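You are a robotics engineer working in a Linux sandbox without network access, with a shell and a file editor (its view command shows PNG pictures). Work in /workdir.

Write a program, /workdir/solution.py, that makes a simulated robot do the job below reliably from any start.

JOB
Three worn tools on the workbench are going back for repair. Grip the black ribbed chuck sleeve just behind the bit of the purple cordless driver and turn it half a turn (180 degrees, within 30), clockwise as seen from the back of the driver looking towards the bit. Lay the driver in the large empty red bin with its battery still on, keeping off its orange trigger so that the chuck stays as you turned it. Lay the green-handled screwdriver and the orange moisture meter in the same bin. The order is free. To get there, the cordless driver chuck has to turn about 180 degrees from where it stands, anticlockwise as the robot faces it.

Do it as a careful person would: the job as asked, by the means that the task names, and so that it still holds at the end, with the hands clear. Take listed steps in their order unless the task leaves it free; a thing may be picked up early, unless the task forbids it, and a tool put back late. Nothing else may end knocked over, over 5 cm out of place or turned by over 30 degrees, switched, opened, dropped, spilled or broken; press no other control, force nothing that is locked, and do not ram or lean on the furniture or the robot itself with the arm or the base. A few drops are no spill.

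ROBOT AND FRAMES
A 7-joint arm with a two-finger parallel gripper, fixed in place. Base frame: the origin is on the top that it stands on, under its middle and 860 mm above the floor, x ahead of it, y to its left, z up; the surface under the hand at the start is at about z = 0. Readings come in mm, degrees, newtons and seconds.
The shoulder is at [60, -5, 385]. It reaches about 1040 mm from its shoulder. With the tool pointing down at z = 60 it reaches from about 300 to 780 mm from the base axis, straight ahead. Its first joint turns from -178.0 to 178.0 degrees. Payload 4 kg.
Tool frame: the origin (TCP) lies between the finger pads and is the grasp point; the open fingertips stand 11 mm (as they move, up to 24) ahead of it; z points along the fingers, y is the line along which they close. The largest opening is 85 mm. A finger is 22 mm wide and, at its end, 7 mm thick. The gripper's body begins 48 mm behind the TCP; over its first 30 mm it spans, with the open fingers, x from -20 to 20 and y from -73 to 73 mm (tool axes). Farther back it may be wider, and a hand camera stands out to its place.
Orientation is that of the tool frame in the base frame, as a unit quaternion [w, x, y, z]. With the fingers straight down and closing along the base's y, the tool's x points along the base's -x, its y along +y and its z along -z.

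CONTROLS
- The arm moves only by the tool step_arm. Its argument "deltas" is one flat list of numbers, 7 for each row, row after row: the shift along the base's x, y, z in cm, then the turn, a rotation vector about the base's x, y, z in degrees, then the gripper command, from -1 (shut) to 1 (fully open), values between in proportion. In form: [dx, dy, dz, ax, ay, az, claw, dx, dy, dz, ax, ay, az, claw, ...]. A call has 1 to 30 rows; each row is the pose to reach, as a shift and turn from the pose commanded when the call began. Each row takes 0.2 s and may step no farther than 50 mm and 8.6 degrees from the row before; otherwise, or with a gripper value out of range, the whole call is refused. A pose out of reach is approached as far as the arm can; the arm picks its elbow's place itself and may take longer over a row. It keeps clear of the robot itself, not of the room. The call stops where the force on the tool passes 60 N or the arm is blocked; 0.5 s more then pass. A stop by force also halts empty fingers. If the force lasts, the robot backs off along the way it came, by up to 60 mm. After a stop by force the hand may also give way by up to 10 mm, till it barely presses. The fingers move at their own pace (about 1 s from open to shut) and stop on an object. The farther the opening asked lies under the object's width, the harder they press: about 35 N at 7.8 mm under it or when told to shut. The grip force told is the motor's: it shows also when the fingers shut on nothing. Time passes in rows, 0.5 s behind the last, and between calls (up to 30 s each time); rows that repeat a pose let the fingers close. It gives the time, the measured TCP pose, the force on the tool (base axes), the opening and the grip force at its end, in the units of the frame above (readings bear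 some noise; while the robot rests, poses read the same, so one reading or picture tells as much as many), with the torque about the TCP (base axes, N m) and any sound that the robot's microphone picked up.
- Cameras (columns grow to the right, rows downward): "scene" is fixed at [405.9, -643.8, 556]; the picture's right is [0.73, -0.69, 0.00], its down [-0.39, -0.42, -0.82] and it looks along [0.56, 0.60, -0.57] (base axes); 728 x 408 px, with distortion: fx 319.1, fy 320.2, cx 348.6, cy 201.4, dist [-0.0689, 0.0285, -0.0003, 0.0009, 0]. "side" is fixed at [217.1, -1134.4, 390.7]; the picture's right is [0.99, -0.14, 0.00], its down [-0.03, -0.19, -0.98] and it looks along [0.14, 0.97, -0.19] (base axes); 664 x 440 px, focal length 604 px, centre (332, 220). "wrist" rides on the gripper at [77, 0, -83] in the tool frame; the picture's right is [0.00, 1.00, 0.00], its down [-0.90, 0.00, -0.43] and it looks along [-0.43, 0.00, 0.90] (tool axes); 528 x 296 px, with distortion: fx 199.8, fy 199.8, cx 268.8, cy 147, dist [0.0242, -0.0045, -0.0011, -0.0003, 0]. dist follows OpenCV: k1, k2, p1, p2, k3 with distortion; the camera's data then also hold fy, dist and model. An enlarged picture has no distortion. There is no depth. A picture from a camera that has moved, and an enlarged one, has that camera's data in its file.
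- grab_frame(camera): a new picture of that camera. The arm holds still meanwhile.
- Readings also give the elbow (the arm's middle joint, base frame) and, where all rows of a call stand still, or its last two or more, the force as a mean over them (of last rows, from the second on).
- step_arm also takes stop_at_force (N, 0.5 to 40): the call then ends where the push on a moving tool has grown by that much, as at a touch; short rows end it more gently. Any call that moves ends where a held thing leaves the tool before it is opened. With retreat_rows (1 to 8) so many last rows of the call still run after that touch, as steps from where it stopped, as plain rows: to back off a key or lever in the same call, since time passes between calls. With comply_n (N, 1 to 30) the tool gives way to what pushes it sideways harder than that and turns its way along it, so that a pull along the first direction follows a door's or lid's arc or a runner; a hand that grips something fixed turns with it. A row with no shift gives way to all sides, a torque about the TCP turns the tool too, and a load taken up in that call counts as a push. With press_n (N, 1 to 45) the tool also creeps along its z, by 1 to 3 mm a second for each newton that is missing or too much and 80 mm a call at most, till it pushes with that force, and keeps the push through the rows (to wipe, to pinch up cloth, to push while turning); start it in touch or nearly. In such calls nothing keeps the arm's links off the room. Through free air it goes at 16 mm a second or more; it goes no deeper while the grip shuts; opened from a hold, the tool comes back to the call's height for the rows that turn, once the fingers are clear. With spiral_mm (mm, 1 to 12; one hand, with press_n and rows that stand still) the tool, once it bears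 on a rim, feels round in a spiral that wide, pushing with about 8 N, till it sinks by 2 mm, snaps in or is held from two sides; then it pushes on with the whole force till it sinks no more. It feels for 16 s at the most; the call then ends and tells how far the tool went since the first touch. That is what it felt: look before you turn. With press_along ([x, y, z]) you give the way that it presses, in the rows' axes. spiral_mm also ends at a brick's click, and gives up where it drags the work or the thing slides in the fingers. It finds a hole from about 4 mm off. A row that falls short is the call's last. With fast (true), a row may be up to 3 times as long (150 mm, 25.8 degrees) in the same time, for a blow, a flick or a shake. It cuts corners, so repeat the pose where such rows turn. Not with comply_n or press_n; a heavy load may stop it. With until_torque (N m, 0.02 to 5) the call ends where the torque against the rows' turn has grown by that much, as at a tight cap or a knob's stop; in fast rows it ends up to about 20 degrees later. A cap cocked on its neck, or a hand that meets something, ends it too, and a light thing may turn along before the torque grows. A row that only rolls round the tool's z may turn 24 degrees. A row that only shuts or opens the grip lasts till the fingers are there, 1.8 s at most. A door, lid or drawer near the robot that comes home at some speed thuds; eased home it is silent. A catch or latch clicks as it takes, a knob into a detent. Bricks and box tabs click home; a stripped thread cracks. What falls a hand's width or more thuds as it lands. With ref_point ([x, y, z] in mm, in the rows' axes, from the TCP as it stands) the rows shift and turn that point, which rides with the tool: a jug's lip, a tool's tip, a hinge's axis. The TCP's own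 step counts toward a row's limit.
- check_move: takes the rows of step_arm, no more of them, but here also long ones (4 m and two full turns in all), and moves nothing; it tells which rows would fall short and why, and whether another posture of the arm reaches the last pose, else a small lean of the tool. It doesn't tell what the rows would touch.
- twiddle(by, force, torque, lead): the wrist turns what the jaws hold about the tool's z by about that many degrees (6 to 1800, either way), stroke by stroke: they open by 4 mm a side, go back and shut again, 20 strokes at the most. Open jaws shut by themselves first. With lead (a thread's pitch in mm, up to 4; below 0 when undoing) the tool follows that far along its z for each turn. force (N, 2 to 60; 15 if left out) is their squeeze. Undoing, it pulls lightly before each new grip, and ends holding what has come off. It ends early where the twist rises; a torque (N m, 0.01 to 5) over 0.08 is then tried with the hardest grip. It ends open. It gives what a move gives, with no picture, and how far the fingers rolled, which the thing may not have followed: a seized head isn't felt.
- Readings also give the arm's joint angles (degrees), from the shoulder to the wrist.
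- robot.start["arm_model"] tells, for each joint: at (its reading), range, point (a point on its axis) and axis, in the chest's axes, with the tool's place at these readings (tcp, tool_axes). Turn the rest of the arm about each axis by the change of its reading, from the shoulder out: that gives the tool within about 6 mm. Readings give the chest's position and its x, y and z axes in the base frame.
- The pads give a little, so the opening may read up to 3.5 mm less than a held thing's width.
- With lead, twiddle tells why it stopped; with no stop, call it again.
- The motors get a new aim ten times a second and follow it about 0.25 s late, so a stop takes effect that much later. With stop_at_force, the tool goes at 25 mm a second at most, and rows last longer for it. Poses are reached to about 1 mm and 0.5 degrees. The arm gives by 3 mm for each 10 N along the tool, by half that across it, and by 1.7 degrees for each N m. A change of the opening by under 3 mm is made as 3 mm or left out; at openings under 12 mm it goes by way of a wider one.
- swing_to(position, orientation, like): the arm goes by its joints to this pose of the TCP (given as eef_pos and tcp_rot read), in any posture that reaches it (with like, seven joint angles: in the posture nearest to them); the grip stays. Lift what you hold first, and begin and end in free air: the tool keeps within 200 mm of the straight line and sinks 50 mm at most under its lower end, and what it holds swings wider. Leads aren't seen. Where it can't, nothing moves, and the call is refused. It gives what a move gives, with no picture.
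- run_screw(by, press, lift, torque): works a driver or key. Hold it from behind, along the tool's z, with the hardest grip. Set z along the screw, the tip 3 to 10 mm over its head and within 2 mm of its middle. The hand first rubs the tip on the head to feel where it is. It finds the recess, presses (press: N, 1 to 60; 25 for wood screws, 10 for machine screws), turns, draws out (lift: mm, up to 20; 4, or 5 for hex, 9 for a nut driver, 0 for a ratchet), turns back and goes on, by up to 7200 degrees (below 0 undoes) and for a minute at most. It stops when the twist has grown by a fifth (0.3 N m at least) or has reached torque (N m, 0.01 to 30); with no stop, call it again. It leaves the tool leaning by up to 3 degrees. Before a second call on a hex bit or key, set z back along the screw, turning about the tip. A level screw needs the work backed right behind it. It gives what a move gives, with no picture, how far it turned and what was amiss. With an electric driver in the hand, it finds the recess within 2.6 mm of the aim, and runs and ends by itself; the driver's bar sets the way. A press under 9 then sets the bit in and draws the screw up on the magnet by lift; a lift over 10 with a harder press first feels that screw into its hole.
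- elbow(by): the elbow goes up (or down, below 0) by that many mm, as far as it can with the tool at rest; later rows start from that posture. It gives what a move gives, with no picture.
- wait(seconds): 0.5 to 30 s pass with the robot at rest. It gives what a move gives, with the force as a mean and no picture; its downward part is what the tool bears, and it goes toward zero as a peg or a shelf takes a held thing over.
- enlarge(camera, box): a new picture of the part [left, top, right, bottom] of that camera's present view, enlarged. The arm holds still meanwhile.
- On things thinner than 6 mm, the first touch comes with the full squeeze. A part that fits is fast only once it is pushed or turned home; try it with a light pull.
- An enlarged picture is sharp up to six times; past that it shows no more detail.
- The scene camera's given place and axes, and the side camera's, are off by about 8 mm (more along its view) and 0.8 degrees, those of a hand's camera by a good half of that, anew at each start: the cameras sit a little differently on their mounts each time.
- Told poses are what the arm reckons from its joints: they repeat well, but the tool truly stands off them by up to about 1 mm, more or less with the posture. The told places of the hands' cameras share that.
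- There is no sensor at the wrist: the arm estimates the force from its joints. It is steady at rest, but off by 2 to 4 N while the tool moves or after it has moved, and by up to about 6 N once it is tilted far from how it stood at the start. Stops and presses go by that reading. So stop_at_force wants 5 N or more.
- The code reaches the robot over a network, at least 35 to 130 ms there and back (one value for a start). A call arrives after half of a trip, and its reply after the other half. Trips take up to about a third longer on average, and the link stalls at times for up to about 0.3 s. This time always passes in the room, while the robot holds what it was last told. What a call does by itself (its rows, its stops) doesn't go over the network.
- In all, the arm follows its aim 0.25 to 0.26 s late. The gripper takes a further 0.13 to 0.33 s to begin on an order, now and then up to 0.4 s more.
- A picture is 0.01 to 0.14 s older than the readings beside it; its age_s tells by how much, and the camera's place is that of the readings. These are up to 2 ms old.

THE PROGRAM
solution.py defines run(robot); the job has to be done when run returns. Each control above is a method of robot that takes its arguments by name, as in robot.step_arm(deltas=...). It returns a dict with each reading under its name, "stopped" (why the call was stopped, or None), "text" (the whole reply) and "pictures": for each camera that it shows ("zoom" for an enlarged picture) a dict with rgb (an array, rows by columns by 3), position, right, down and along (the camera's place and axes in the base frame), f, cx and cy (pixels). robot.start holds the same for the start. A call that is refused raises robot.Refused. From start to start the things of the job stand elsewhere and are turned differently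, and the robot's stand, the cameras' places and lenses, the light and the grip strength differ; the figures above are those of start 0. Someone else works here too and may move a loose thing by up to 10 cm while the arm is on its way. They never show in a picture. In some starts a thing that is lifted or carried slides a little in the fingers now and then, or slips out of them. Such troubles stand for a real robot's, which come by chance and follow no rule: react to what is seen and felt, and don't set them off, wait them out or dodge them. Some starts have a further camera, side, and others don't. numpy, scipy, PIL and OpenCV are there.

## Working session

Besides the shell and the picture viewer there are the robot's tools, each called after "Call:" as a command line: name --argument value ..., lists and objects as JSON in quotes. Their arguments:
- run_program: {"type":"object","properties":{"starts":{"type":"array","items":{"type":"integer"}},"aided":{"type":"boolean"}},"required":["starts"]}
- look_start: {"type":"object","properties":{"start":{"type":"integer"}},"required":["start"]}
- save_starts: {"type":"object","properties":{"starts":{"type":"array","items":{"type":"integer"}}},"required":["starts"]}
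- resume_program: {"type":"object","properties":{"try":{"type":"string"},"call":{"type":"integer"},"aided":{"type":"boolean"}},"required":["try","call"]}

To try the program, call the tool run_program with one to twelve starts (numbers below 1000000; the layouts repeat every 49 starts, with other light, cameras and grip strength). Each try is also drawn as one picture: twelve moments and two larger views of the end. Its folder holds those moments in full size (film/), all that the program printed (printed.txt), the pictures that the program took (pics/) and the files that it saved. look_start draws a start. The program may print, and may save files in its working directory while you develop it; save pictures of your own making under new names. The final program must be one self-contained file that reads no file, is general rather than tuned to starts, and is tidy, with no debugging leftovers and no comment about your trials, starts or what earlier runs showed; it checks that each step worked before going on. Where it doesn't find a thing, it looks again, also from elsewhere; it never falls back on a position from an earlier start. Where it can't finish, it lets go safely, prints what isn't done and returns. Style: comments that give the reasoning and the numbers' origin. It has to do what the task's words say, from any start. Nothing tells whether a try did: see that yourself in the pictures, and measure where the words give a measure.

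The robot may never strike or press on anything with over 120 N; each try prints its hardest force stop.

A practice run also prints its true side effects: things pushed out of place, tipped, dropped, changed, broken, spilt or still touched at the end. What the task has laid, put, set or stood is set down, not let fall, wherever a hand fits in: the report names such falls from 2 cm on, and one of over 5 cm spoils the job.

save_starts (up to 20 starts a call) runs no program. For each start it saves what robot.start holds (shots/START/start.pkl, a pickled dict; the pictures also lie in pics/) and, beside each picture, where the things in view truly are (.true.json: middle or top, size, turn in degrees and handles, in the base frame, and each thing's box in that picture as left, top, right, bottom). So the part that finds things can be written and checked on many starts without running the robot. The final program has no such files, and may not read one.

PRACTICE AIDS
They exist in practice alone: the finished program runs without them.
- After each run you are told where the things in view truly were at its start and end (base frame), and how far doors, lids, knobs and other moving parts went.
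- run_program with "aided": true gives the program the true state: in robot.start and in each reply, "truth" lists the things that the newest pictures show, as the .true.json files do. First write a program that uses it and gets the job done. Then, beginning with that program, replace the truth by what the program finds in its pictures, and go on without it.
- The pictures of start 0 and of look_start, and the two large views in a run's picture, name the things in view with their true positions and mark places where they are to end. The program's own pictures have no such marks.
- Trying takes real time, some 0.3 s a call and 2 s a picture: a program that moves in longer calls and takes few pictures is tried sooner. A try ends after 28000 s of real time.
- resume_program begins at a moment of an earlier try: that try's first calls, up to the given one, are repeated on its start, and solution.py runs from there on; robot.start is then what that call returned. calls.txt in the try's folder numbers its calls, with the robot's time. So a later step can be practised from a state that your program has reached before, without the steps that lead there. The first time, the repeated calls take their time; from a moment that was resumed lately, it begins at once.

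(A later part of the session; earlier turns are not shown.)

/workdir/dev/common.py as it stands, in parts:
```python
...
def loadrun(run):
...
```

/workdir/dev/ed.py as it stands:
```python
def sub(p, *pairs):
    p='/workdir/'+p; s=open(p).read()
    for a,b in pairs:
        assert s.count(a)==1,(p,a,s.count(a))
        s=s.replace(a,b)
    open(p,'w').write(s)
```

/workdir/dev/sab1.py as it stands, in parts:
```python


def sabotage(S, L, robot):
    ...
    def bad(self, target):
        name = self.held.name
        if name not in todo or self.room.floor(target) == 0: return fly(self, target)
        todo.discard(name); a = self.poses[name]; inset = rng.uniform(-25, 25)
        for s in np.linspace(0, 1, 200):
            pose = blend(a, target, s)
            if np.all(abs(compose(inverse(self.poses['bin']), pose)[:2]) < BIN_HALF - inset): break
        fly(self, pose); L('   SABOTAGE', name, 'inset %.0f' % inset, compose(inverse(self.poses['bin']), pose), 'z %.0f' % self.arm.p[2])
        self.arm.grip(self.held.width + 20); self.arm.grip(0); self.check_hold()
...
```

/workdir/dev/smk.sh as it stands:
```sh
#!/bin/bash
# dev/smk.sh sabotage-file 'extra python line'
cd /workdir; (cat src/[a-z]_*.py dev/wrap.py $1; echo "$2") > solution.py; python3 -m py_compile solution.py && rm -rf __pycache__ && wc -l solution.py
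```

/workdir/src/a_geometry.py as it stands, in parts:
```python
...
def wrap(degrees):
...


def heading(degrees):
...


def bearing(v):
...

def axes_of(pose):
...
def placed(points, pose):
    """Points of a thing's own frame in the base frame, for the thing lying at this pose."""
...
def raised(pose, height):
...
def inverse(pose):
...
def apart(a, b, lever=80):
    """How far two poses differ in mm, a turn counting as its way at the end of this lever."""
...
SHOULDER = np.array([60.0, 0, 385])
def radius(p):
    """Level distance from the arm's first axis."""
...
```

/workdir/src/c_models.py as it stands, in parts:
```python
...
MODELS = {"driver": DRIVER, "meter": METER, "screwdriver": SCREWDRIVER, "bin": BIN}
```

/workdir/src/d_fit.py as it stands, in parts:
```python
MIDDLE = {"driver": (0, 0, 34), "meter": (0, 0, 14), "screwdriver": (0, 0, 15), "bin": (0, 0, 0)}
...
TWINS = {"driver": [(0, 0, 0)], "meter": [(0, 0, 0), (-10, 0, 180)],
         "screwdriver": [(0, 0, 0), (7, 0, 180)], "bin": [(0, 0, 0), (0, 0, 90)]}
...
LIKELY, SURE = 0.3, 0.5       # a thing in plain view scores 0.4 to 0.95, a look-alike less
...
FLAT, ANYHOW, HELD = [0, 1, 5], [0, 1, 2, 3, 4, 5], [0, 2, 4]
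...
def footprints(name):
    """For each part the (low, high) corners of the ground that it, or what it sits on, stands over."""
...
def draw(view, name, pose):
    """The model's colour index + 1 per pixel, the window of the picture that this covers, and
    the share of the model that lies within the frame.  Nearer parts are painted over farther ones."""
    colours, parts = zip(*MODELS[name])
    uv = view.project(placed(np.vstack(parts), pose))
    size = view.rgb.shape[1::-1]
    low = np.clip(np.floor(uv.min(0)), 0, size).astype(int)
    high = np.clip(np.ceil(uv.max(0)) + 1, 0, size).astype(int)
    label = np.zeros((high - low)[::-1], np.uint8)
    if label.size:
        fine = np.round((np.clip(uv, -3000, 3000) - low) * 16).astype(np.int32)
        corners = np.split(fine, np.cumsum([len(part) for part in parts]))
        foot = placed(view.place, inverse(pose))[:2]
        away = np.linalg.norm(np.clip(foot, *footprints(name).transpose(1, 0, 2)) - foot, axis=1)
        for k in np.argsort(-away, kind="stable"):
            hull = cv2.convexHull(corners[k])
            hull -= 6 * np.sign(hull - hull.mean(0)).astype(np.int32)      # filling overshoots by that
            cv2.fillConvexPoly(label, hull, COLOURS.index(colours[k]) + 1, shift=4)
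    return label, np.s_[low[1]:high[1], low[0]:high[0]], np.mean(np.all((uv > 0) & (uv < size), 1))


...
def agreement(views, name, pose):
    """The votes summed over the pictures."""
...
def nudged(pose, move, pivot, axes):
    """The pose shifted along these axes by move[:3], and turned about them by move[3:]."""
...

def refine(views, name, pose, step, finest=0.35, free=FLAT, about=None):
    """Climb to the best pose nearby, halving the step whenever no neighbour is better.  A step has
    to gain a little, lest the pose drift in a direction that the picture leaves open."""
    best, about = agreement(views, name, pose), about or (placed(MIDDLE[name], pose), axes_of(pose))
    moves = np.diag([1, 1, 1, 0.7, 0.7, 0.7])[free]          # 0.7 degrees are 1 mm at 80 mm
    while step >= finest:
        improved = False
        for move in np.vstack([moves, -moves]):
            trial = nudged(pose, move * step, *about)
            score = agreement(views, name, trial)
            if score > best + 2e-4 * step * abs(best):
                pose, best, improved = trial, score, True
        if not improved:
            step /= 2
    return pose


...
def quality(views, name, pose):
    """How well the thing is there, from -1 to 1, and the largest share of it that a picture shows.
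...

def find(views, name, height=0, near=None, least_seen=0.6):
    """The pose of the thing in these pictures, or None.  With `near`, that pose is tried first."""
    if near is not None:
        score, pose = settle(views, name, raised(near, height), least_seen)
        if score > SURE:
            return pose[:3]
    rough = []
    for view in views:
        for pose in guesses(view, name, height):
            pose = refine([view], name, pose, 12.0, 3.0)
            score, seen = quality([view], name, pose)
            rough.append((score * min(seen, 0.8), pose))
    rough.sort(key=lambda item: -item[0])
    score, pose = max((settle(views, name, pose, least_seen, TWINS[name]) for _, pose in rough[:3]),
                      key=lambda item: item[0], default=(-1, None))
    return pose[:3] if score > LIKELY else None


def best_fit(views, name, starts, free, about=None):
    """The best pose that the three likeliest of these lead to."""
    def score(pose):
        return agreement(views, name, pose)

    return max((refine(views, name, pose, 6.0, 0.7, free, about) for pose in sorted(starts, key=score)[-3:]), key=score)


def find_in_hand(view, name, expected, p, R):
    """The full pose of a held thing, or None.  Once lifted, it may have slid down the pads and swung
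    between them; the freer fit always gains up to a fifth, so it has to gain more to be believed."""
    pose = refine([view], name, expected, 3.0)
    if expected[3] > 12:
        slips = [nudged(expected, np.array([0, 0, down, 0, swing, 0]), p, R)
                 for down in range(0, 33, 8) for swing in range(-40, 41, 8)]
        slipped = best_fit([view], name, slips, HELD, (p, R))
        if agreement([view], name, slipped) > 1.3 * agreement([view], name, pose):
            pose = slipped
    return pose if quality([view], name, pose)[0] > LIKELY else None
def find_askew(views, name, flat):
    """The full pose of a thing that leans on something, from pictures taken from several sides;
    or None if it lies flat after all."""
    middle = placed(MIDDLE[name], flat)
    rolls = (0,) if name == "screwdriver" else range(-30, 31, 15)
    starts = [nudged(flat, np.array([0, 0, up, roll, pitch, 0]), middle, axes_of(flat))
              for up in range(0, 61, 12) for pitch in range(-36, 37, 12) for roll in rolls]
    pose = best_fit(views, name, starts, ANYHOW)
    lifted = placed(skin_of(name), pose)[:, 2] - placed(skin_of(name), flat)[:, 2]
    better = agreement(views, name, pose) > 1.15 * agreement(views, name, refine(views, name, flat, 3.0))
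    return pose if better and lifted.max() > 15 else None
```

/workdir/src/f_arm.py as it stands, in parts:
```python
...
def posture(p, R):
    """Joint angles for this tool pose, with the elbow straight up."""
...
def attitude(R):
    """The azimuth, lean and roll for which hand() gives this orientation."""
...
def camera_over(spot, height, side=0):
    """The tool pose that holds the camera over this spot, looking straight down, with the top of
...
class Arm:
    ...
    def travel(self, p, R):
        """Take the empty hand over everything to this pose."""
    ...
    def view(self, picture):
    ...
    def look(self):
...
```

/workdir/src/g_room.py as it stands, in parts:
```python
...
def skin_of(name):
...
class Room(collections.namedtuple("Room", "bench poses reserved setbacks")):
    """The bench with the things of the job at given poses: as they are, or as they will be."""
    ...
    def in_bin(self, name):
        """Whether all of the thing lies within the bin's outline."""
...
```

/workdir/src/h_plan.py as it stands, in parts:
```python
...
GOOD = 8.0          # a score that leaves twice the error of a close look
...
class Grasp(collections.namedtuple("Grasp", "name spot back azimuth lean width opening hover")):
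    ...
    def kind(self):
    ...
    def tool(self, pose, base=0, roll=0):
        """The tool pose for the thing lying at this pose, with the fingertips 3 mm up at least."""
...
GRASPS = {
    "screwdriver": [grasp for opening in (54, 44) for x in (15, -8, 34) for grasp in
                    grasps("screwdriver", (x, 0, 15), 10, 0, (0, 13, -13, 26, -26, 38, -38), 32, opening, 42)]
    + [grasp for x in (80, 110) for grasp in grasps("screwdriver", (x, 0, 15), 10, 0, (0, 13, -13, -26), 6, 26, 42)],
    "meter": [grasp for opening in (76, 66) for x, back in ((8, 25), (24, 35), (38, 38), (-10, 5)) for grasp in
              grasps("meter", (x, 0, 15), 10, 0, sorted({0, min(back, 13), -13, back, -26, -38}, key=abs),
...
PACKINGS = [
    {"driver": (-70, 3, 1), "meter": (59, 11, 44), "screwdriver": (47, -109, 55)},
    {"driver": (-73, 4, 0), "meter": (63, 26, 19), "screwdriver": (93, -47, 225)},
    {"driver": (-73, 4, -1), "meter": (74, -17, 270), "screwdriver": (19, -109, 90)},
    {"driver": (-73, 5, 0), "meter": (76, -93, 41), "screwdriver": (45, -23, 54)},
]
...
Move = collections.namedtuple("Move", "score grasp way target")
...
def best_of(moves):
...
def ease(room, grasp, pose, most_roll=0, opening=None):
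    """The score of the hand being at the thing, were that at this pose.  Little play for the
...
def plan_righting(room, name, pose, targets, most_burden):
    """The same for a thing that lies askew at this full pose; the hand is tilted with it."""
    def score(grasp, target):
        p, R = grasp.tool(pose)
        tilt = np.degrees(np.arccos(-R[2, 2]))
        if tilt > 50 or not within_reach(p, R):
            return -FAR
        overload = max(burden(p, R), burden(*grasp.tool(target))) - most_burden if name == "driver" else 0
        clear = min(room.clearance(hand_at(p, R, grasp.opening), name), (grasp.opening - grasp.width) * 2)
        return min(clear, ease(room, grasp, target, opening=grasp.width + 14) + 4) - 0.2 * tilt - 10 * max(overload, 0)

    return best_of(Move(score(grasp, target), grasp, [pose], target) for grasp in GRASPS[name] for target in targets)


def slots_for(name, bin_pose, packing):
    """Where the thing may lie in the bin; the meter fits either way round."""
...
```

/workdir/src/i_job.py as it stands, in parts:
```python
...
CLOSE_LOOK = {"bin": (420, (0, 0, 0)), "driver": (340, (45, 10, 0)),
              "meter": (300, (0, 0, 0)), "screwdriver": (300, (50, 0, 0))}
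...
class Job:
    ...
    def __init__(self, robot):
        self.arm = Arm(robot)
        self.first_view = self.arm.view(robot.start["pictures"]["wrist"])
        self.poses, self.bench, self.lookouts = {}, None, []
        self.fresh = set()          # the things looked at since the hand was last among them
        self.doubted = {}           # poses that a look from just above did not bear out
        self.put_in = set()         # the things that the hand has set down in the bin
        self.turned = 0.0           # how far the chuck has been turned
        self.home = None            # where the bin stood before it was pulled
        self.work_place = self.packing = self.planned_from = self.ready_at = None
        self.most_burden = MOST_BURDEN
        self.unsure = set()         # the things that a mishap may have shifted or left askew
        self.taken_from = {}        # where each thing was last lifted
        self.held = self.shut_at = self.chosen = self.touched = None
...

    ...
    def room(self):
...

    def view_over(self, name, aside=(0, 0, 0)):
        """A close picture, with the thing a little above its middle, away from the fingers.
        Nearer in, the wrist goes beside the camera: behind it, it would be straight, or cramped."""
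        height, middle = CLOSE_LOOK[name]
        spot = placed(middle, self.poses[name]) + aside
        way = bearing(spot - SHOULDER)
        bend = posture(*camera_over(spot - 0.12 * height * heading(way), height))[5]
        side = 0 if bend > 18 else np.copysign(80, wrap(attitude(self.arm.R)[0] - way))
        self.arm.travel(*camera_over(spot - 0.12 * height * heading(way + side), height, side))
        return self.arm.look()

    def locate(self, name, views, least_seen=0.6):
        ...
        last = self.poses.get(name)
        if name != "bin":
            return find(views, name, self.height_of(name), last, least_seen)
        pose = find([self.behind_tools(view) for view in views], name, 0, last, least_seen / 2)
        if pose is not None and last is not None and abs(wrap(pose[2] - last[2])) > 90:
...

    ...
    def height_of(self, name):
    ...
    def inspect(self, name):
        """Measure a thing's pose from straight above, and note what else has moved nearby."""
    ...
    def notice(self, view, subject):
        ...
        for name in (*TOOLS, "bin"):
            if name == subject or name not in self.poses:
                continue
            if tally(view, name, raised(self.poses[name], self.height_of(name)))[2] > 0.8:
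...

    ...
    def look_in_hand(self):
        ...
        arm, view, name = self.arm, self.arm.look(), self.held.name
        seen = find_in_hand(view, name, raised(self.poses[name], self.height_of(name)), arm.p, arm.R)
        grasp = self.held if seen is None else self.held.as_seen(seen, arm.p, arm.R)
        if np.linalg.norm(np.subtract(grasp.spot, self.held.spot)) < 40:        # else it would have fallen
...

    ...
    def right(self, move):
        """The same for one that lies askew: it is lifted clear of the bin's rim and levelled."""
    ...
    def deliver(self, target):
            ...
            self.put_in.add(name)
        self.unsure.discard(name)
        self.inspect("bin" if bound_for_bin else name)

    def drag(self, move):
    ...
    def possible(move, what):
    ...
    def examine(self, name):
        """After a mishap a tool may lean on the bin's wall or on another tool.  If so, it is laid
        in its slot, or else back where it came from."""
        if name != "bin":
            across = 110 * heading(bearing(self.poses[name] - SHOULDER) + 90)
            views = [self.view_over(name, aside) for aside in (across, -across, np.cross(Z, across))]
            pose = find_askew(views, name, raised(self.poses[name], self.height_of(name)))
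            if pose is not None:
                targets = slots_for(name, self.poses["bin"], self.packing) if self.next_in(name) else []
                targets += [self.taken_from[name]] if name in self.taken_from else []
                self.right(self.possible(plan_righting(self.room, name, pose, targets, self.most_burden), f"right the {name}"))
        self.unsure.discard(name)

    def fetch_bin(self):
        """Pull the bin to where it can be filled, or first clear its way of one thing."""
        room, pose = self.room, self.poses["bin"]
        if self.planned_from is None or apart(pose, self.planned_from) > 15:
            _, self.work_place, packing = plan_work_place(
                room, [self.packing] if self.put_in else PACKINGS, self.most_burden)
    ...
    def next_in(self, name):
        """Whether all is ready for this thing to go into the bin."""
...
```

View /workdir/dev/m1.png

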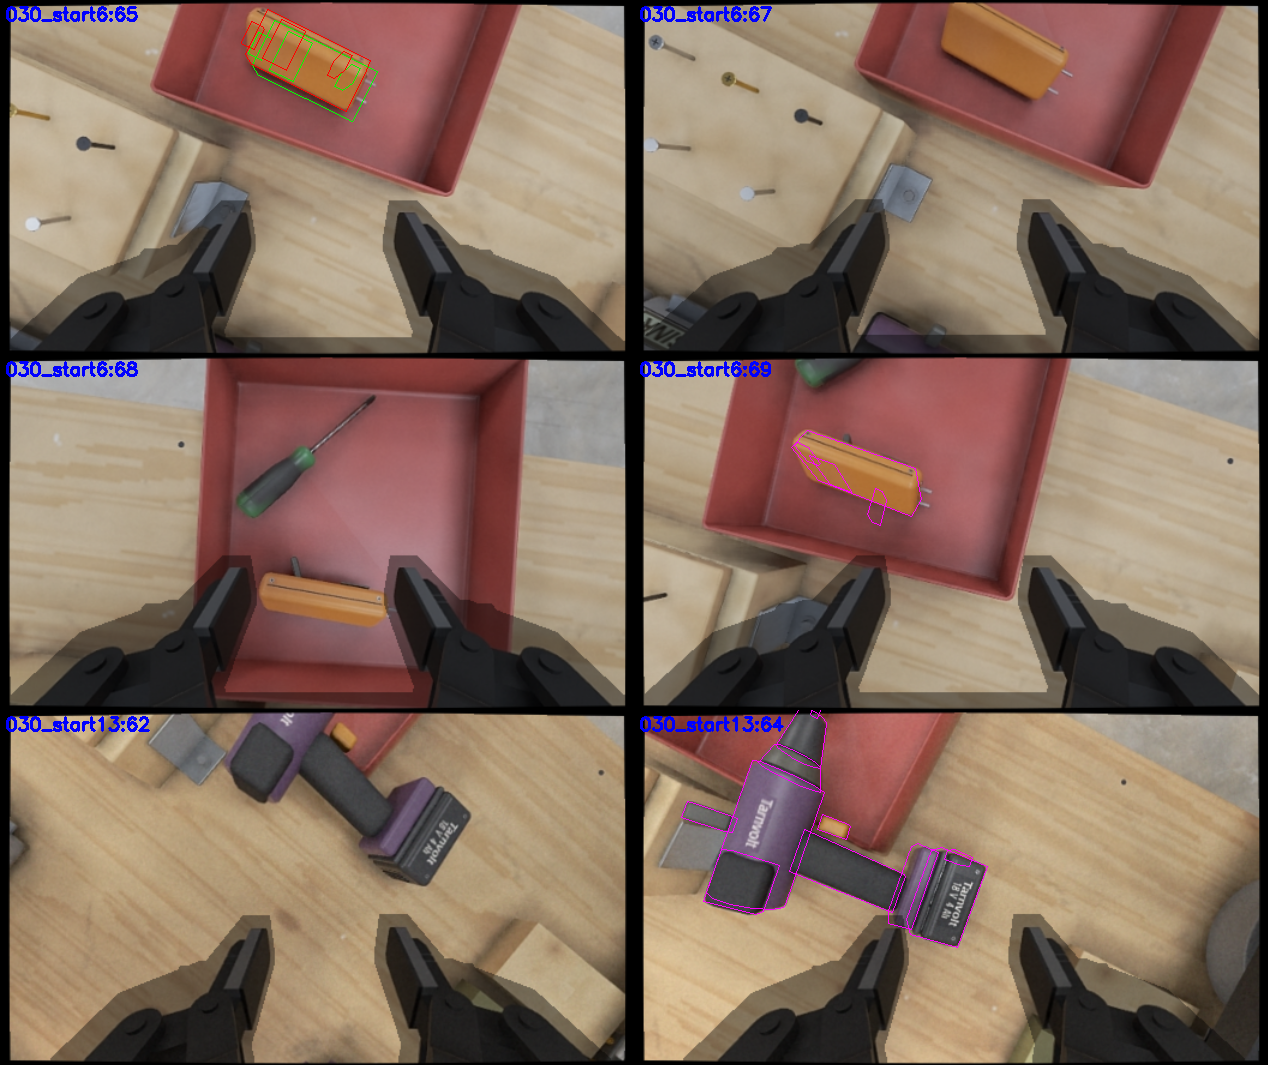

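```bash
cd /workdir && cat > /tmp/e.py <<'EOF'
import sys; sys.path.insert(0,'/workdir/dev')
from ed import sub
sub('src/d_fit.py',
('''        foot = placed(view.place, inverse(pose))[:2]
        away = np.linalg.norm(np.clip(foot, *footprints(name).transpose(1, 0, 2)) - foot, axis=1)
        for k in np.argsort(-away, kind="stable"):
''','''        eye = (view.place - placed((0, 0, 0), pose)) @ axes_of(pose)
        away = np.linalg.norm(np.clip(eye[:2], *footprints(name).transpose(1, 0, 2)) - eye[:2], axis=1)
        for k in np.lexsort((np.arange(len(parts)) * np.sign(eye[2] - 30), -away)):
'''),
('''def find(views, name, height=0, near=None, least_seen=0.6):
    """The pose of the thing in these pictures, or None.  With `near`, that pose is tried first."""
''','''def find(views, name, height=0, near=None, least_seen=0.6, fallen=False):
    """The pose of the thing in these pictures, or None.  With `near`, that pose is tried first.
    If it may have fallen, it need not lie flat, and its pose is then only a rough one."""
'''),
('''                      key=lambda item: item[0], default=(-1, None))
    return pose[:3] if score > LIKELY else None
''','''                      key=lambda item: item[0], default=(-1, None))
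    if score <= LIKELY and fallen and rough:
        pose = tumble(views, name, rough[0][1])
        score, seen = quality(views, name, pose)
        score *= score > SURE and seen > least_seen
    return pose[:3] if score > LIKELY else None
'''),
('''    return max((refine(views, name, pose, 6.0, 0.7, free, about) for pose in sorted(starts, key=score)[-3:]), key=score)
''','''    return max((refine(views, name, pose, 6.0, 0.7, free, about) for pose in sorted(starts, key=score)[-3:]), key=score)


def tumble(views, name, flat):
    """The best full pose of a thing that seems to lie at this flat one, either way round."""
    rolls = {"screwdriver": (0,), "meter": range(-180, 180, 30), "driver": range(-30, 31, 15)}[name]
    fits = []
    for pose in (compose(flat, twin) for twin in TWINS[name]):
        about = placed(MIDDLE[name], pose), axes_of(pose)
        fits.append(best_fit(views, name, [nudged(pose, np.array([0, 0, up, roll, pitch, 0]), *about) for roll in rolls
                                           for up in range(0, 61, 12) for pitch in range(-36, 37, 12)], ANYHOW))
    return max(fits, key=lambda pose: agreement(views, name, pose))
'''),
('''    middle = placed(MIDDLE[name], flat)
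    rolls = (0,) if name == "screwdriver" else range(-30, 31, 15)
    starts = [nudged(flat, np.array([0, 0, up, roll, pitch, 0]), middle, axes_of(flat))
              for up in range(0, 61, 12) for pitch in range(-36, 37, 12) for roll in rolls]
    pose = best_fit(views, name, starts, ANYHOW)
    lifted = placed(skin_of(name), pose)[:, 2] - placed(skin_of(name), flat)[:, 2]
''','''    pose = tumble(views, name, flat)
    if name == "screwdriver":                                # it is round, so its roll means nothing
        pose = unrolled(name, pose, pose[5])
    lifted = placed(skin_of(name), pose)[:, 2] - placed(skin_of(name), flat)[:, 2]
'''),
('''def refine(views, name, pose, step,''','''def unrolled(name, pose, degrees, sink=0):
    """The pose rolled back about the thing's length, and then sunk along its new upright."""
    pose = nudged(pose, np.array([0, 0, 0, -degrees, 0, 0]), placed(MIDDLE[name], pose), axes_of(pose))
    return nudged(pose, np.array([0, 0, -sink, 0, 0, 0]), np.zeros(3), axes_of(pose))


def refine(views, name, pose, step,'''))
sub('src/h_plan.py',
('''    """The same for a thing that lies askew at this full pose; the hand is tilted with it."""
    def score(grasp, target):
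        p, R = grasp.tool(pose)
''','''    """The same for a thing that lies askew at this full pose; the hand is tilted with it.
    A meter that has rolled over keeps its uppermost side on top, and is planned for as if that
    were its face: on an edge it stands 13 mm higher and is 27 wide, on its switch 29 mm higher."""
    choices, quarters = GRASPS[name], round(pose[5] / 90) if name == "meter" else 0
    if quarters:
        higher, deeper, narrower = (13, 10, 29) if quarters % 2 else (29, 0, 0)
        pose = unrolled(name, pose, 90 * quarters, higher)
        choices = [grasp._replace(spot=(grasp.spot[0], 0, grasp.spot[2] + higher + deeper), width=grasp.width - narrower,
                                  opening=grasp.opening - narrower) for grasp in choices]

    def score(grasp, target):
        p, R = grasp.tool(pose)
'''),
('''        return min(clear, ease(room, grasp, target, opening=grasp.width + 14) + 4) - 0.2 * tilt - 10 * max(overload, 0)

    return best_of(Move(score(grasp, target), grasp, [pose], target) for grasp in GRASPS[name] for target in targets)
''','''        return (min(clear, ease(room, grasp, target, opening=grasp.width + 14) + 4)
                - 0.2 * tilt - 10 * max(overload, 0) - 4 * room.setbacks[grasp.kind()])

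    return best_of(Move(score(grasp, target), grasp, [pose], target) for grasp in choices for target in targets)
'''))
sub('src/i_job.py',
('''        self.taken_from = {}        # where''','''        self.rolled_over = set()    # those that no longer look like their flat model
        self.taken_from = {}        # where'''),
('''    def view_over(self, name, aside=(0, 0, 0)):
        """A close picture, with the thing a little above its middle, away from the fingers.
        Nearer in, the wrist goes beside the camera: behind it, it would be straight, or cramped."""
        height, middle = CLOSE_LOOK[name]
        spot = placed(middle, self.poses[name]) + aside
        way = bearing(spot - SHOULDER)
        bend = posture(*camera_over(spot - 0.12 * height * heading(way), height))[5]
        side = 0 if bend > 18 else np.copysign(80, wrap(attitude(self.arm.R)[0] - way))
        self.arm.travel(*camera_over(spot - 0.12 * height * heading(way + side), height, side))
        return self.arm.look()
''','''    def view_over(self, name, aside=0):
        """A close picture, with the thing a little above its middle, away from the fingers.
        Nearer in, the wrist goes beside the camera: behind it, it would be straight, or cramped."""
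        height, middle = CLOSE_LOOK[name]
        spot = placed(middle, self.poses[name])
        way = bearing(spot - SHOULDER)
        bend = posture(*camera_over(spot - 0.12 * height * heading(way), height))[5]
        side = 0 if bend > 18 and radius(spot) > 400 else np.copysign(80, wrap(attitude(self.arm.R)[0] - way))
        spot += aside * heading(way + side + 90) - 0.12 * height * heading(way + side)
        self.arm.travel(*camera_over(spot, height, side))
        return self.arm.look()
'''),
('''            return find(views, name, self.height_of(name), last, least_seen)
''','''            return find(views, name, self.height_of(name), last, least_seen, name in self.unsure | self.rolled_over)
'''),
('''            if name == subject or name not in self.poses:
''','''            if name == subject or name not in self.poses or name in self.rolled_over:
'''),
('''        seen = find_in_hand(view, name, raised(self.poses[name], self.height_of(name)), arm.p, arm.R)
''','''        expected = raised(self.poses[name], self.height_of(name))
        seen = None if name in self.rolled_over else find_in_hand(view, name, expected, arm.p, arm.R)
'''),
('''        in its slot, or else back where it came from."""
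        if name != "bin":
            across = 110 * heading(bearing(self.poses[name] - SHOULDER) + 90)
            views = [self.view_over(name, aside) for aside in (across, -across, np.cross(Z, across))]
            pose = find_askew(views, name, raised(self.poses[name], self.height_of(name)))
            if pose is not None:
                targets = slots_for(name, self.poses["bin"], self.packing) if self.next_in(name) else []
                targets += [self.taken_from[name]] if name in self.taken_from else []
                self.right(self.possible(plan_righting(self.room, name, pose, targets, self.most_burden), f"right the {name}"))
        self.unsure.discard(name)
''','''        in its slot, or else back where it came from."""
        pose = None
        if name != "bin":
            views = [self.view_over(name, aside) for aside in (0, 130, -130)]
            pose = find_askew(views, name, raised(self.poses[name], self.height_of(name)))
        self.unsure.discard(name)
        self.rolled_over.discard(name)
        if pose is not None:
            if abs(pose[5]) > 45:
                self.rolled_over.add(name)
            targets = slots_for(name, self.poses["bin"], self.packing) if self.next_in(name) else []
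            move = plan_righting(self.room, name, pose, targets, self.most_burden)
            if move.score < 0 and name in self.taken_from:
                move = best_of([move, plan_righting(self.room, name, pose, [self.taken_from[name]], self.most_burden)])
            self.right(self.possible(move, f"right the {name}"))
'''),
('''        self.unsure.discard(name)
        self.inspect("bin" if bound_for_bin else name)
''','''        self.inspect("bin" if bound_for_bin else name)
'''))
EOF
python3 /tmp/e.py
cat > dev/q4.py <<'EOF'
# askew fits on recorded pictures
from common import *
TN=dict(driver='cordless driver',meter='moisture meter',screwdriver='cross screwdriver')
for run in sorted(glob.glob(sys.argv[1]+'/data.pkl')):
    D,cam,bench=loadrun(run[:-9]); n=0
    for k,x in enumerate(D):
        if 'askew' in x and n<6:
            name,flat,old=x['askew']; t=time.time(); vs=[d['v'] for d in D[k-2:k+1]]; r=find_askew(vs,name,flat); t=time.time()-t; n+=1
            p=tumble(vs,name,flat); tr=x['T'][TN[name]]
            single=[find([v],name,flat[3],None,0.45,True) for v in vs]
            print(run[6:-9],k,name[0],'tilt',tr['tilt'],'z',tr['centre'][2],'ASKEW' if r is not None else 'flat ',p.round(),'x%.2f'%(agreement(vs,name,p)/max(1,agreement(vs,name,refine(vs,name,flat,3.0)))),'q%.2f'%quality(vs,name,p)[0],'%.0fs'%t,[None if s is None else int(apart(s,p,0)) for s in single])
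EOF
python3 dev/q4.py 'runs/0[23][90]*'
```

```text
29_start31 30 m tilt 0 z 14.0 flat  [487. 378. -21.   0.   2.  -0.] x1.01 q0.65 2s [1, 1, 0]
29_start31 37 m tilt 0 z 14.0 flat  [585. 276.  -9.   0.   2.   2.] x1.01 q0.63 2s [0, 0, 0]
30_start12 25 s tilt 31 z 59.0 ASKEW [521. -78. 156.  74.  31. -26.] x6219.21 q0.69 2s [34, 33, 23]
30_start12 30 s tilt 35 z 64.0 ASKEW [534. -74. 152.  82.  37. -28.] x6713.88 q0.69 2s [38, 38, 27]
30_start12 40 s tilt 0 z 15.0 flat  [ 384. -137.  166.    4.    4.   40.] x1.01 q0.71 1s [9, None, None]
30_start12 52 m tilt 0 z 14.0 flat  [503. 238.  32.  -0.   1.   4.] x1.00 q0.67 2s [1, 1, 1]
30_start12 69 d tilt 109 z 79.0 ASKEW [632. 160. 128.  41.   1.  19.] x2.88 q0.67 2s [30, 14, 31]
30_start13 33 s tilt 25 z 54.0 ASKEW [539.  48. 180.  64.  24.  19.] x4320.53 q0.64 1s [33, 30, 23]
30_start13 48 m tilt 0 z 14.0 flat  [ 433.  330. -118.   -1.    2.   -2.] x1.01 q0.64 2s [0, 1, 0]
30_start13 64 d tilt 109 z 79.0 ASKEW [558. 171. -83.  40.  -0.  19.] x4.62 q0.65 2s [17, 19, 3]
30_start13 69 d tilt 109 z 79.0 ASKEW [558. 171. -82.  40.  -1.  19.] x3.87 q0.65 2s [16, 20, 2]
30_start13 74 d tilt 109 z 79.0 ASKEW [558. 171. -82.  40.   0.  18.] x4.05 q0.67 2s [18, 20, 1]
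30_start13 79 d tilt 109 z 79.0 ASKEW [558. 170. -82.  41.  -0.  18.] x3.97 q0.65 2s [15, 20, 4]
30_start6 25 s tilt 36 z 57.0 ASKEW [533.   6. 140.  79.  38.   8.] x24.54 q0.62 1s [28, 29, 33]
30_start6 35 s tilt 43 z 16.0 flat  [493.  44. 118.  -0.   3.   2.] x1.00 q0.66 1s [1, 0, 0]
30_start6 46 s tilt 43 z 16.0 flat  [440.  -1.  74.   1.   5.  18.] x1.00 q0.68 1s [4, 4, 4]
30_start6 53 s tilt 43 z 16.0 flat  [439.   5.  73.   0.   3.   9.] x1.00 q0.67 1s [3, 2, 2]
30_start6 69 m tilt 123 z 35.0 ASKEW [ 709.   63.  178.   41.   -1. -122.] x3.36 q0.92 2s [23, 1, 22]
30_start6 73 m tilt 123 z 35.0 ASKEW [ 709.   63.  178.   41.   -1. -124.] x3.36 q0.91 2s [23, 0, 22]
30_start8 38 s tilt 22 z 15.0 flat  [ 511.  106. -136.   -2.    2.    8.] x1.01 q0.69 1s [2, 2, 2]
30_start8 50 m tilt 0 z 14.0 flat  [635. 214. -29.  -2.   2.   0.] x1.01 q0.63 2s [0, 0, 0]
30_start8 67 d tilt 109 z 79.0 ASKEW [523. 146. -99.  39.  -0.  19.] x3.72 q0.63 2s [None, 20, 12]
```

```bash
cd /workdir && cat > /tmp/e.py <<'EOF'
import sys; sys.path.insert(0,'/workdir/dev')
from ed import sub
sub('src/d_fit.py',
('''def unrolled(name, pose, degrees, sink=0):
    """The pose rolled back about the thing's length, and then sunk along its new upright."""
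    pose = nudged(pose, np.array([0, 0, 0, -degrees, 0, 0]), placed(MIDDLE[name], pose), axes_of(pose))
    return nudged(pose, np.array([0, 0, -sink, 0, 0, 0]), np.zeros(3), axes_of(pose))
''','''def unrolled(name, pose, degrees):
    """The pose rolled back about the thing's length."""
    return nudged(pose, np.array([0, 0, 0, -degrees, 0, 0]), placed(MIDDLE[name], pose), axes_of(pose))
'''),
('''> 1.15 * agreement(views, name, refine(views, name, flat, 3.0))''','''> 1.3 * agreement(views, name, refine(views, name, flat, 3.0))'''))
sub('src/h_plan.py',
('''    A meter that has rolled over keeps its uppermost side on top, and is planned for as if that
    were its face: on an edge it stands 13 mm higher and is 27 wide, on its switch 29 mm higher."""
''','''
    A meter that has rolled over is laid as it is, and planned for as a flat one in the space that
    it takes up.  On an edge it is 27 mm wide, stands 13 higher and tips 22 towards its switch; on
    its back, that switch holds it 29 higher."""
'''),
('''        higher, deeper, narrower = (13, 10, 29) if quarters % 2 else (29, 0, 0)
        pose = unrolled(name, pose, 90 * quarters, higher)
        choices = [grasp._replace(spot=(grasp.spot[0], 0, grasp.spot[2] + higher + deeper), width=grasp.width - narrower,
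                                  opening=grasp.opening - narrower) for grasp in choices]
''','''        aside, higher, to_top, narrower = (22 * quarters, 13, 10, 29) if quarters % 2 else (0, 29, 0, 0)
        pose = unrolled(name, pose, 90 * quarters)
        pose = nudged(pose, np.array([0, -aside, -higher, 0, 0, 0]), np.zeros(3), axes_of(pose))
        choices = [grasp._replace(spot=(grasp.spot[0], aside, grasp.spot[2] + higher + to_top),
                                  width=grasp.width - narrower, opening=grasp.opening - narrower) for grasp in choices]
'''))
sub('src/i_job.py',
('''            self.right(self.possible(move, f"right the {name}"))
''','''            if move.score < -GOOD and self.room.in_bin(name):
                print(f"The {name} fell into the bin and cannot be gripped there; it stays as it lies.")
                self.put_in.add(name)
            else:
                self.right(self.possible(move, f"right the {name}"))
'''))
EOF
python3 /tmp/e.py
cat > dev/q5.py <<'EOF'
from common import *
D,cam,bench=loadrun('runs/030_start6'); x=D[69]; name,flat,_=x['askew']; pose=find_askew([d['v'] for d in D[67:70]],name,flat)
poses={n:x['true'][n] for n in MODELS}; poses['bin']=compose(poses['bin'],(0,0,180)); poses['meter']=flat[:3]
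room=Room(bench,poses,[],collections.Counter())
m=plan_righting(room,name,pose,slots_for(name,poses['bin'],PACKINGS[5]),33); print(pose,m)
p,R=m.grasp.tool(m.way[0]); print(p,attitude(R),(p-placed(MIDDLE[name],pose))@axes_of(pose), R.T@axes_of(pose))
print(m.grasp.tool(m.target,4)[0])
EOF
python3 dev/q5.py
sed -i 's/inset = rng.uniform(-25, 25)/inset = rng.uniform(*INSET)/' dev/sab1.py
dev/smk.sh dev/sab1.py 'DROP = ("meter",); INSET = (8, 22)'
```

```text
[ 708.86   63.4   177.74   40.98   -0.57 -122.08] Move(score=np.float64(22.584061058431043), grasp=Grasp(name='meter', spot=(8, -22, 38), back=10, azimuth=180, lean=0, width=27, opening=47, hover=36), way=[array([707.8 ,  47.26, 177.74,  -1.01,  -0.57, -32.08])], target=array([ 757.71,   -1.11, -157.  ]))
[700.06  40.72  51.42] (np.float64(-2.6193517757485614), np.float64(-0.6741051887001251), np.float64(32.07336718798698)) [  8. -21.   0.] [[-1. -0.  0.]
 [ 0. -0.  1.]
 [ 0.  1. -0.]]
[741.75  16.02  52.  ]
2103 solution.py
```

Call:
run_program --starts '[6,14,15,17]' --aided true

```text
start 6: the program ran to its end; ended at 545 s after 214 calls; force stops 0; side effects: none; picture: runs/031_start6/film.png
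truly, at the start (base frame, mm): cordless driver chuck middle [537.0, 400.0, 34.0], turned to -0.0 degrees (shut 0.0, open 360.0); cross screwdriver middle [448.0, 108.0, 15.0], turned 124.0 degrees; bad parts bin top [711.0, -24.0, 4.0], turned 2.0 degrees; cordless driver middle [635.0, 467.0, 34.0], turned 180.0 degrees; moisture meter middle [405.0, 365.0, 14.0], turned 158.0 degrees; pine block middle [190.0, 170.0, 19.0], turned 1.0 degrees; moisture meter power switch middle [420.0, 403.0, 44.0], turned to -0.0 degrees (shut 0.0, open 50.0); parts bin middle [711.0, -24.0, 35.0], turned 2.0 degrees; cordless driver direction switch middle [640.0, 354.0, 40.0], turned to 0.0 degrees (shut 0.0, open 50.0)
truly, at the end (base frame, mm): cordless driver chuck middle [738.0, 60.0, 38.0], turned to 180.5 degrees (shut 0.0, open 360.0); cross screwdriver middle [749.0, -111.0, 19.0], turned -132.0 degrees; bad parts bin top [695.0, -25.0, 4.0], turned 2.0 degrees; cordless driver middle [640.0, -6.0, 38.0], turned -1.0 degrees; moisture meter middle [757.0, 5.0, 18.0], turned -70.0 degrees; cordless driver trigger middle [665.0, 12.0, 38.0], slid to -0.0 (shut 0.0, open 8.0); moisture meter power switch middle [719.0, -10.0, 48.0], turned to -0.0 degrees (shut 0.0, open 50.0); battery pack middle [634.0, -128.0, 38.0], turned -1.0 degrees; cordless driver direction switch middle [636.0, 107.0, 44.0], turned to 0.0 degrees (shut 0.0, open 50.0); parts bin middle [695.0, -25.0, 35.0], turned 2.0 degrees; black screw middle [820.0, 205.0, 102.0], slid to 0.0 (shut 0.0, open 25.0); brass screw middle [880.0, 205.0, 102.0], slid to 0.0 (shut 0.0, open 25.0); first nail middle [830.0, 275.0, 102.0], slid to 0.0 (shut 0.0, open 25.0)
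truly, parts that move: cordless driver chuck turns from 0 (shut) to 360 (open) degrees: -0 at the start, -0.7 to 180.8 on the way, 180.5 at the end; moisture meter power switch turns from 0 (shut) to 50 (open) degrees: -0 at the start, -0 to -0 on the way, -0 at the end; cordless driver direction switch turns from 0 (shut) to 50 (open) degrees: 0 at the start, 0 to 0 on the way, 0 at the end; black screw slides from 0 (shut) to 25 (open) mm: 0 at the start, 0 to 0 on the way, 0 at the end; first nail slides from 0 (shut) to 25 (open) mm: 0 at the start, 0 to 0 on the way, 0 at the end; brass screw slides from 0 (shut) to 25 (open) mm: 0 at the start, 0 to 0 on the way, 0 at the end; second nail slides from 0 (shut) to 25 (open) mm: 0 at the start, 0 to 0 on the way, 0 at the end; zinc screw slides from 0 (shut) to 25 (open) mm: 0 at the start, 0 to 0 on the way, 0 at the end
Looking again: the arm stopped at [404. 354.  92.]: stopped in row 5: the held thing left the tool; the commanded pose is now the measured one.
Looking again: the meter does not show under the hand as it should.
Done: the chuck is turned and all three tools lie in the bin.

start 14: the program ran to its end; ended at 806 s after 343 calls; force stops 0; side effects: none; picture: runs/031_start14/film.png
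truly, at the start (base frame, mm): cordless driver chuck middle [587.0, 400.0, 34.0], turned to -0.0 degrees (shut 0.0, open 360.0); cross screwdriver middle [469.0, -52.0, 15.0], turned 8.0 degrees; bad parts bin top [795.0, -2.0, 4.0], turned 180.0 degrees; cordless driver middle [685.0, 467.0, 34.0], turned 180.0 degrees; moisture meter middle [555.0, 96.0, 14.0], turned 30.0 degrees; moisture meter power switch middle [575.0, 61.0, 44.0], turned to -0.0 degrees (shut 0.0, open 50.0); parts bin middle [795.0, -2.0, 35.0], turned 180.0 degrees; cordless driver direction switch middle [690.0, 354.0, 40.0], turned to 0.0 degrees (shut 0.0, open 50.0); black screw middle [870.0, 205.0, 102.0], slid to 0.0 (shut 0.0, open 25.0); pine block middle [240.0, 170.0, 19.0], turned 1.0 degrees; first nail middle [880.0, 275.0, 102.0], slid to 0.0 (shut 0.0, open 25.0)
truly, at the end (base frame, mm): cordless driver chuck middle [824.0, 75.0, 38.0], turned to 171.8 degrees (shut 0.0, open 360.0); cross screwdriver middle [837.0, -99.0, 19.0], turned -133.0 degrees; bad parts bin top [783.0, -13.0, 4.0], turned -178.0 degrees; cordless driver middle [726.0, 8.0, 38.0], turned 0.0 degrees; moisture meter middle [840.0, 28.0, 35.0], turned 104.0 degrees; cordless driver trigger middle [751.0, 26.0, 38.0], slid to -0.0 (shut 0.0, open 8.0); battery pack middle [721.0, -114.0, 38.0], turned 0.0 degrees; cordless driver direction switch middle [721.0, 120.0, 44.0], turned to 0.0 degrees (shut 0.0, open 50.0); parts bin middle [783.0, -13.0, 35.0], turned -178.0 degrees; moisture meter power switch middle [795.0, 43.0, 19.0], turned to -0.0 degrees (shut 0.0, open 50.0); black screw middle [870.0, 205.0, 102.0], slid to 0.0 (shut 0.0, open 25.0); brass screw middle [930.0, 205.0,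 102.0], slid to 0.0 (shut 0.0, open 25.0); first nail middle [880.0, 275.0, 102.0], slid to 0.0 (shut 0.0, open 25.0); zinc screw middle [990.0, 205.0, 102.0], slid to 0.0 (shut 0.0, open 25.0); second nail middle [960.0, 275.0, 102.0], slid to 0.0 (shut 0.0, open 25.0)
truly, parts that move: cordless driver chuck turns from 0 (shut) to 360 (open) degrees: -0 at the start, -0.6 to 179.5 on the way, 171.8 at the end; moisture meter power switch turns from 0 (shut) to 50 (open) degrees: -0 at the start, -0 to -0 on the way, -0 at the end; cordless driver direction switch turns from 0 (shut) to 50 (open) degrees: 0 at the start, 0 to 0 on the way, 0 at the end; black screw slides from 0 (shut) to 25 (open) mm: 0 at the start, 0 to 0 on the way, 0 at the end; first nail slides from 0 (shut) to 25 (open) mm: 0 at the start, 0 to 0 on the way, 0 at the end; brass screw slides from 0 (shut) to 25 (open) mm: 0 at the start, 0 to 0 on the way, 0 at the end; second nail slides from 0 (shut) to 25 (open) mm: 0 at the start, 0 to 0 on the way, 0 at the end; zinc screw slides from 0 (shut) to 25 (open) mm: 0 at the start, 0 to 0 on the way, 0 at the end
Looking again: the arm stopped at [551. 103. 114.]: stopped in row 4: the held thing left the tool; the commanded pose is now the measured one.
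Looking again: the fingers are 0 mm apart, which is not the meter.
Looking again: a finger met something beside the meter.
Looking again: the arm stopped at [625.  52.  94.]: stopped in row 6: the held thing left the tool; the commanded pose is now the measured one.
Done: the chuck is turned and all three tools lie in the bin.

start 15: the program ran to its end; ended at 611 s after 224 calls; force stops 0; side effects: none; picture: runs/031_start15/film.png
truly, at the start (base frame, mm): cordless driver chuck middle [587.0, 400.0, 34.0], turned to -0.0 degrees (shut 0.0, open 360.0); cross screwdriver middle [339.0, -59.0, 15.0], turned -158.0 degrees; bad parts bin top [892.0, -6.0, 4.0], turned -104.0 degrees; cordless driver middle [685.0, 467.0, 34.0], turned 180.0 degrees; moisture meter middle [398.0, 352.0, 14.0], turned 0.0 degrees; battery pack middle [320.0, 500.0, 84.0], turned 0.0 degrees; treated block middle [240.0, 280.0, 19.0], turned 1.0 degrees; switch box middle [100.0, 360.0, 35.0], turned -10.0 degrees; moisture meter power switch middle [398.0, 311.0, 44.0], turned to -0.0 degrees (shut 0.0, open 50.0); pine block middle [240.0, 170.0, 19.0], turned 1.0 degrees; work light power switch middle [-55.0, 448.0, 94.0], turned to -0.0 degrees (shut 0.0, open 50.0); battery charger plug middle [430.0, 680.0, 200.0], turned 0.0 degrees; duplex receptacle middle [100.0, 190.0, 13.0], turned 5.0 degrees; square outlet box middle [80.0, 600.0, 20.0], turned 6.0 degrees; battery charger cord middle [407.0, 647.0, 55.0]; parts bin middle [-50.0, 240.0, 20.0], turned 0.0 degrees
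truly, at the end (base frame, mm): cordless driver chuck middle [813.0, 50.0, 38.0], turned to 178.2 degrees (shut 0.0, open 360.0); cross screwdriver middle [960.0, 52.0, 19.0], turned 132.0 degrees; bad parts bin top [880.0, -11.0, 4.0], turned -103.0 degrees; cordless driver middle [857.0, -61.0, 38.0], turned 77.0 degrees; moisture meter middle [882.0, 56.0, 18.0], turned -150.0 degrees; cordless driver direction switch middle [746.0, -41.0, 44.0], turned to 0.0 degrees (shut 0.0, open 50.0); cordless driver trigger middle [845.0, -32.0, 38.0], slid to -0.0 (shut 0.0, open 8.0); moisture meter power switch middle [861.0, 91.0, 48.0], turned to -0.0 degrees (shut 0.0, open 50.0); parts bin middle [880.0, -11.0, 35.0], turned -103.0 degrees; black screw middle [870.0, 205.0, 102.0], slid to 0.0 (shut 0.0, open 25.0); brass screw middle [930.0, 205.0, 102.0], slid to 0.0 (shut 0.0, open 25.0); battery pack middle [975.0, -92.0, 38.0], turned 77.0 degrees; zinc screw middle [990.0, 205.0, 102.0], slid to 0.0 (shut 0.0, open 25.0); first nail middle [880.0, 275.0, 102.0], slid to 0.0 (shut 0.0, open 25.0); second nail middle [960.0, 275.0, 102.0], slid to 0.0 (shut 0.0, open 25.0); green deck screw middle [1050.0, 205.0, 77.0], slid to 24.5 (shut 0.0, open 25.0)
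truly, parts that move: cordless driver chuck turns from 0 (shut) to 360 (open) degrees: -0 at the start, -0.8 to 178.5 on the way, 178.2 at the end; moisture meter power switch turns from 0 (shut) to 50 (open) degrees: -0 at the start, -0 to -0 on the way, -0 at the end; work light power switch turns from 0 (shut) to 50 (open) degrees: -0 at the start, -0 to -0 on the way, -0 at the end; cordless driver direction switch turns from 0 (shut) to 50 (open) degrees: 0 at the start, 0 to 0 on the way, 0 at the end; cordless driver trigger slides from 0 (shut) to 8 (open) mm: -0 at the start, -0 to -0 on the way, -0 at the end; first nail slides from 0 (shut) to 25 (open) mm: 0 at the start, 0 to 0 on the way, 0 at the end; black screw slides from 0 (shut) to 25 (open) mm: 0 at the start, 0 to 0 on the way, 0 at the end; brass screw slides from 0 (shut) to 25 (open) mm: 0 at the start, 0 to 0 on the way, 0 at the end
Looking again: the fingers are 0 mm apart, which is not the meter.
Done: the chuck is turned and all three tools lie in the bin.

start 17: the program ran to its end; ended at 703 s after 288 calls; force stops 0; side effects: none; picture: runs/031_start17/film.png
truly, at the start (base frame, mm): cordless driver chuck middle [587.0, 400.0, 34.0], turned to -0.0 degrees (shut 0.0, open 360.0); cross screwdriver middle [380.0, 47.0, 15.0], turned -94.0 degrees; bad parts bin top [921.0, 15.0, 4.0], turned 91.0 degrees; cordless driver middle [685.0, 467.0, 34.0], turned 180.0 degrees; moisture meter middle [544.0, 308.0, 14.0], turned -90.0 degrees; battery pack middle [320.0, 500.0, 84.0], turned 0.0 degrees; moisture meter power switch middle [503.0, 308.0, 44.0], turned to -0.0 degrees (shut 0.0, open 50.0); battery charger plug middle [430.0, 680.0, 200.0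], turned 0.0 degrees; treated block middle [240.0, 280.0, 19.0], turned 1.0 degrees; battery charger cord middle [407.0, 647.0, 55.0]; cordless driver trigger middle [660.0, 449.0, 34.0], slid to -0.0 (shut 0.0, open 8.0); pine block middle [240.0, 170.0, 19.0], turned 1.0 degrees; cordless driver direction switch middle [690.0, 354.0, 40.0], turned to 0.0 degrees (shut 0.0, open 50.0); box of wood screws middle [520.0, 630.0, 30.0], turned -2.0 degrees; switch box middle [100.0, 360.0, 35.0], turned -10.0 degrees
truly, at the end (base frame, mm): cordless driver chuck middle [816.0, 52.0, 38.0], turned to 179.1 degrees (shut 0.0, open 360.0); cross screwdriver middle [966.0, 90.0, 19.0], turned 147.0 degrees; bad parts bin top [905.0, 9.0, 4.0], turned 93.0 degrees; cordless driver middle [890.0, -41.0, 38.0], turned 94.0 degrees; moisture meter middle [888.0, 70.0, 18.0], turned -134.0 degrees; cordless driver direction switch middle [778.0, -54.0, 44.0], turned to 0.0 degrees (shut 0.0, open 50.0); cordless driver trigger middle [870.0, -18.0, 38.0], slid to -0.0 (shut 0.0, open 8.0); moisture meter power switch middle [859.0, 99.0, 48.0], turned to -0.0 degrees (shut 0.0, open 50.0); black screw middle [870.0, 205.0, 102.0], slid to 0.0 (shut 0.0, open 25.0); parts bin middle [905.0, 9.0, 35.0], turned 93.0 degrees; brass screw middle [930.0, 205.0, 102.0], slid to 0.0 (shut 0.0, open 25.0); zinc screw middle [990.0, 205.0, 102.0], slid to 0.0 (shut 0.0, open 25.0); battery pack middle [1012.0, -38.0, 38.0], turned 94.0 degrees; first nail middle [880.0, 275.0, 102.0], slid to 0.0 (shut 0.0, open 25.0); second nail middle [960.0, 275.0, 102.0], slid to 0.0 (shut 0.0, open 25.0); green deck screw middle [1050.0, 205.0, 77.0], slid to 24.5 (shut 0.0, open 25.0)
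truly, parts that move: cordless driver chuck turns from 0 (shut) to 360 (open) degrees: -0 at the start, -0.2 to 179.6 on the way, 179.1 at the end; moisture meter power switch turns from 0 (shut) to 50 (open) degrees: -0 at the start, -0 to -0 on the way, -0 at the end; cordless driver trigger slides from 0 (shut) to 8 (open) mm: -0 at the start, -0 to -0 on the way, -0 at the end; cordless driver direction switch turns from 0 (shut) to 50 (open) degrees: 0 at the start, 0 to 0 on the way, 0 at the end; black screw slides from 0 (shut) to 25 (open) mm: 0 at the start, 0 to 0 on the way, 0 at the end; first nail slides from 0 (shut) to 25 (open) mm: 0 at the start, 0 to 0 on the way, 0 at the end; brass screw slides from 0 (shut) to 25 (open) mm: 0 at the start, 0 to 0 on the way, 0 at the end; second nail slides from 0 (shut) to 25 (open) mm: 0 at the start, 0 to 0 on the way, 0 at the end
Looking again: the arm stopped at [423.  91. 122.]: stopped in row 10: the held thing left the tool; the commanded pose is now the measured one.
Looking again: the arm stopped at [417. 116. 118.]: stopped in row 6: the held thing left the tool; the commanded pose is now the measured one.
Looking again: the fingers are 0 mm apart, which is not the meter.
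Done: the chuck is turned and all three tools lie in the bin.
```

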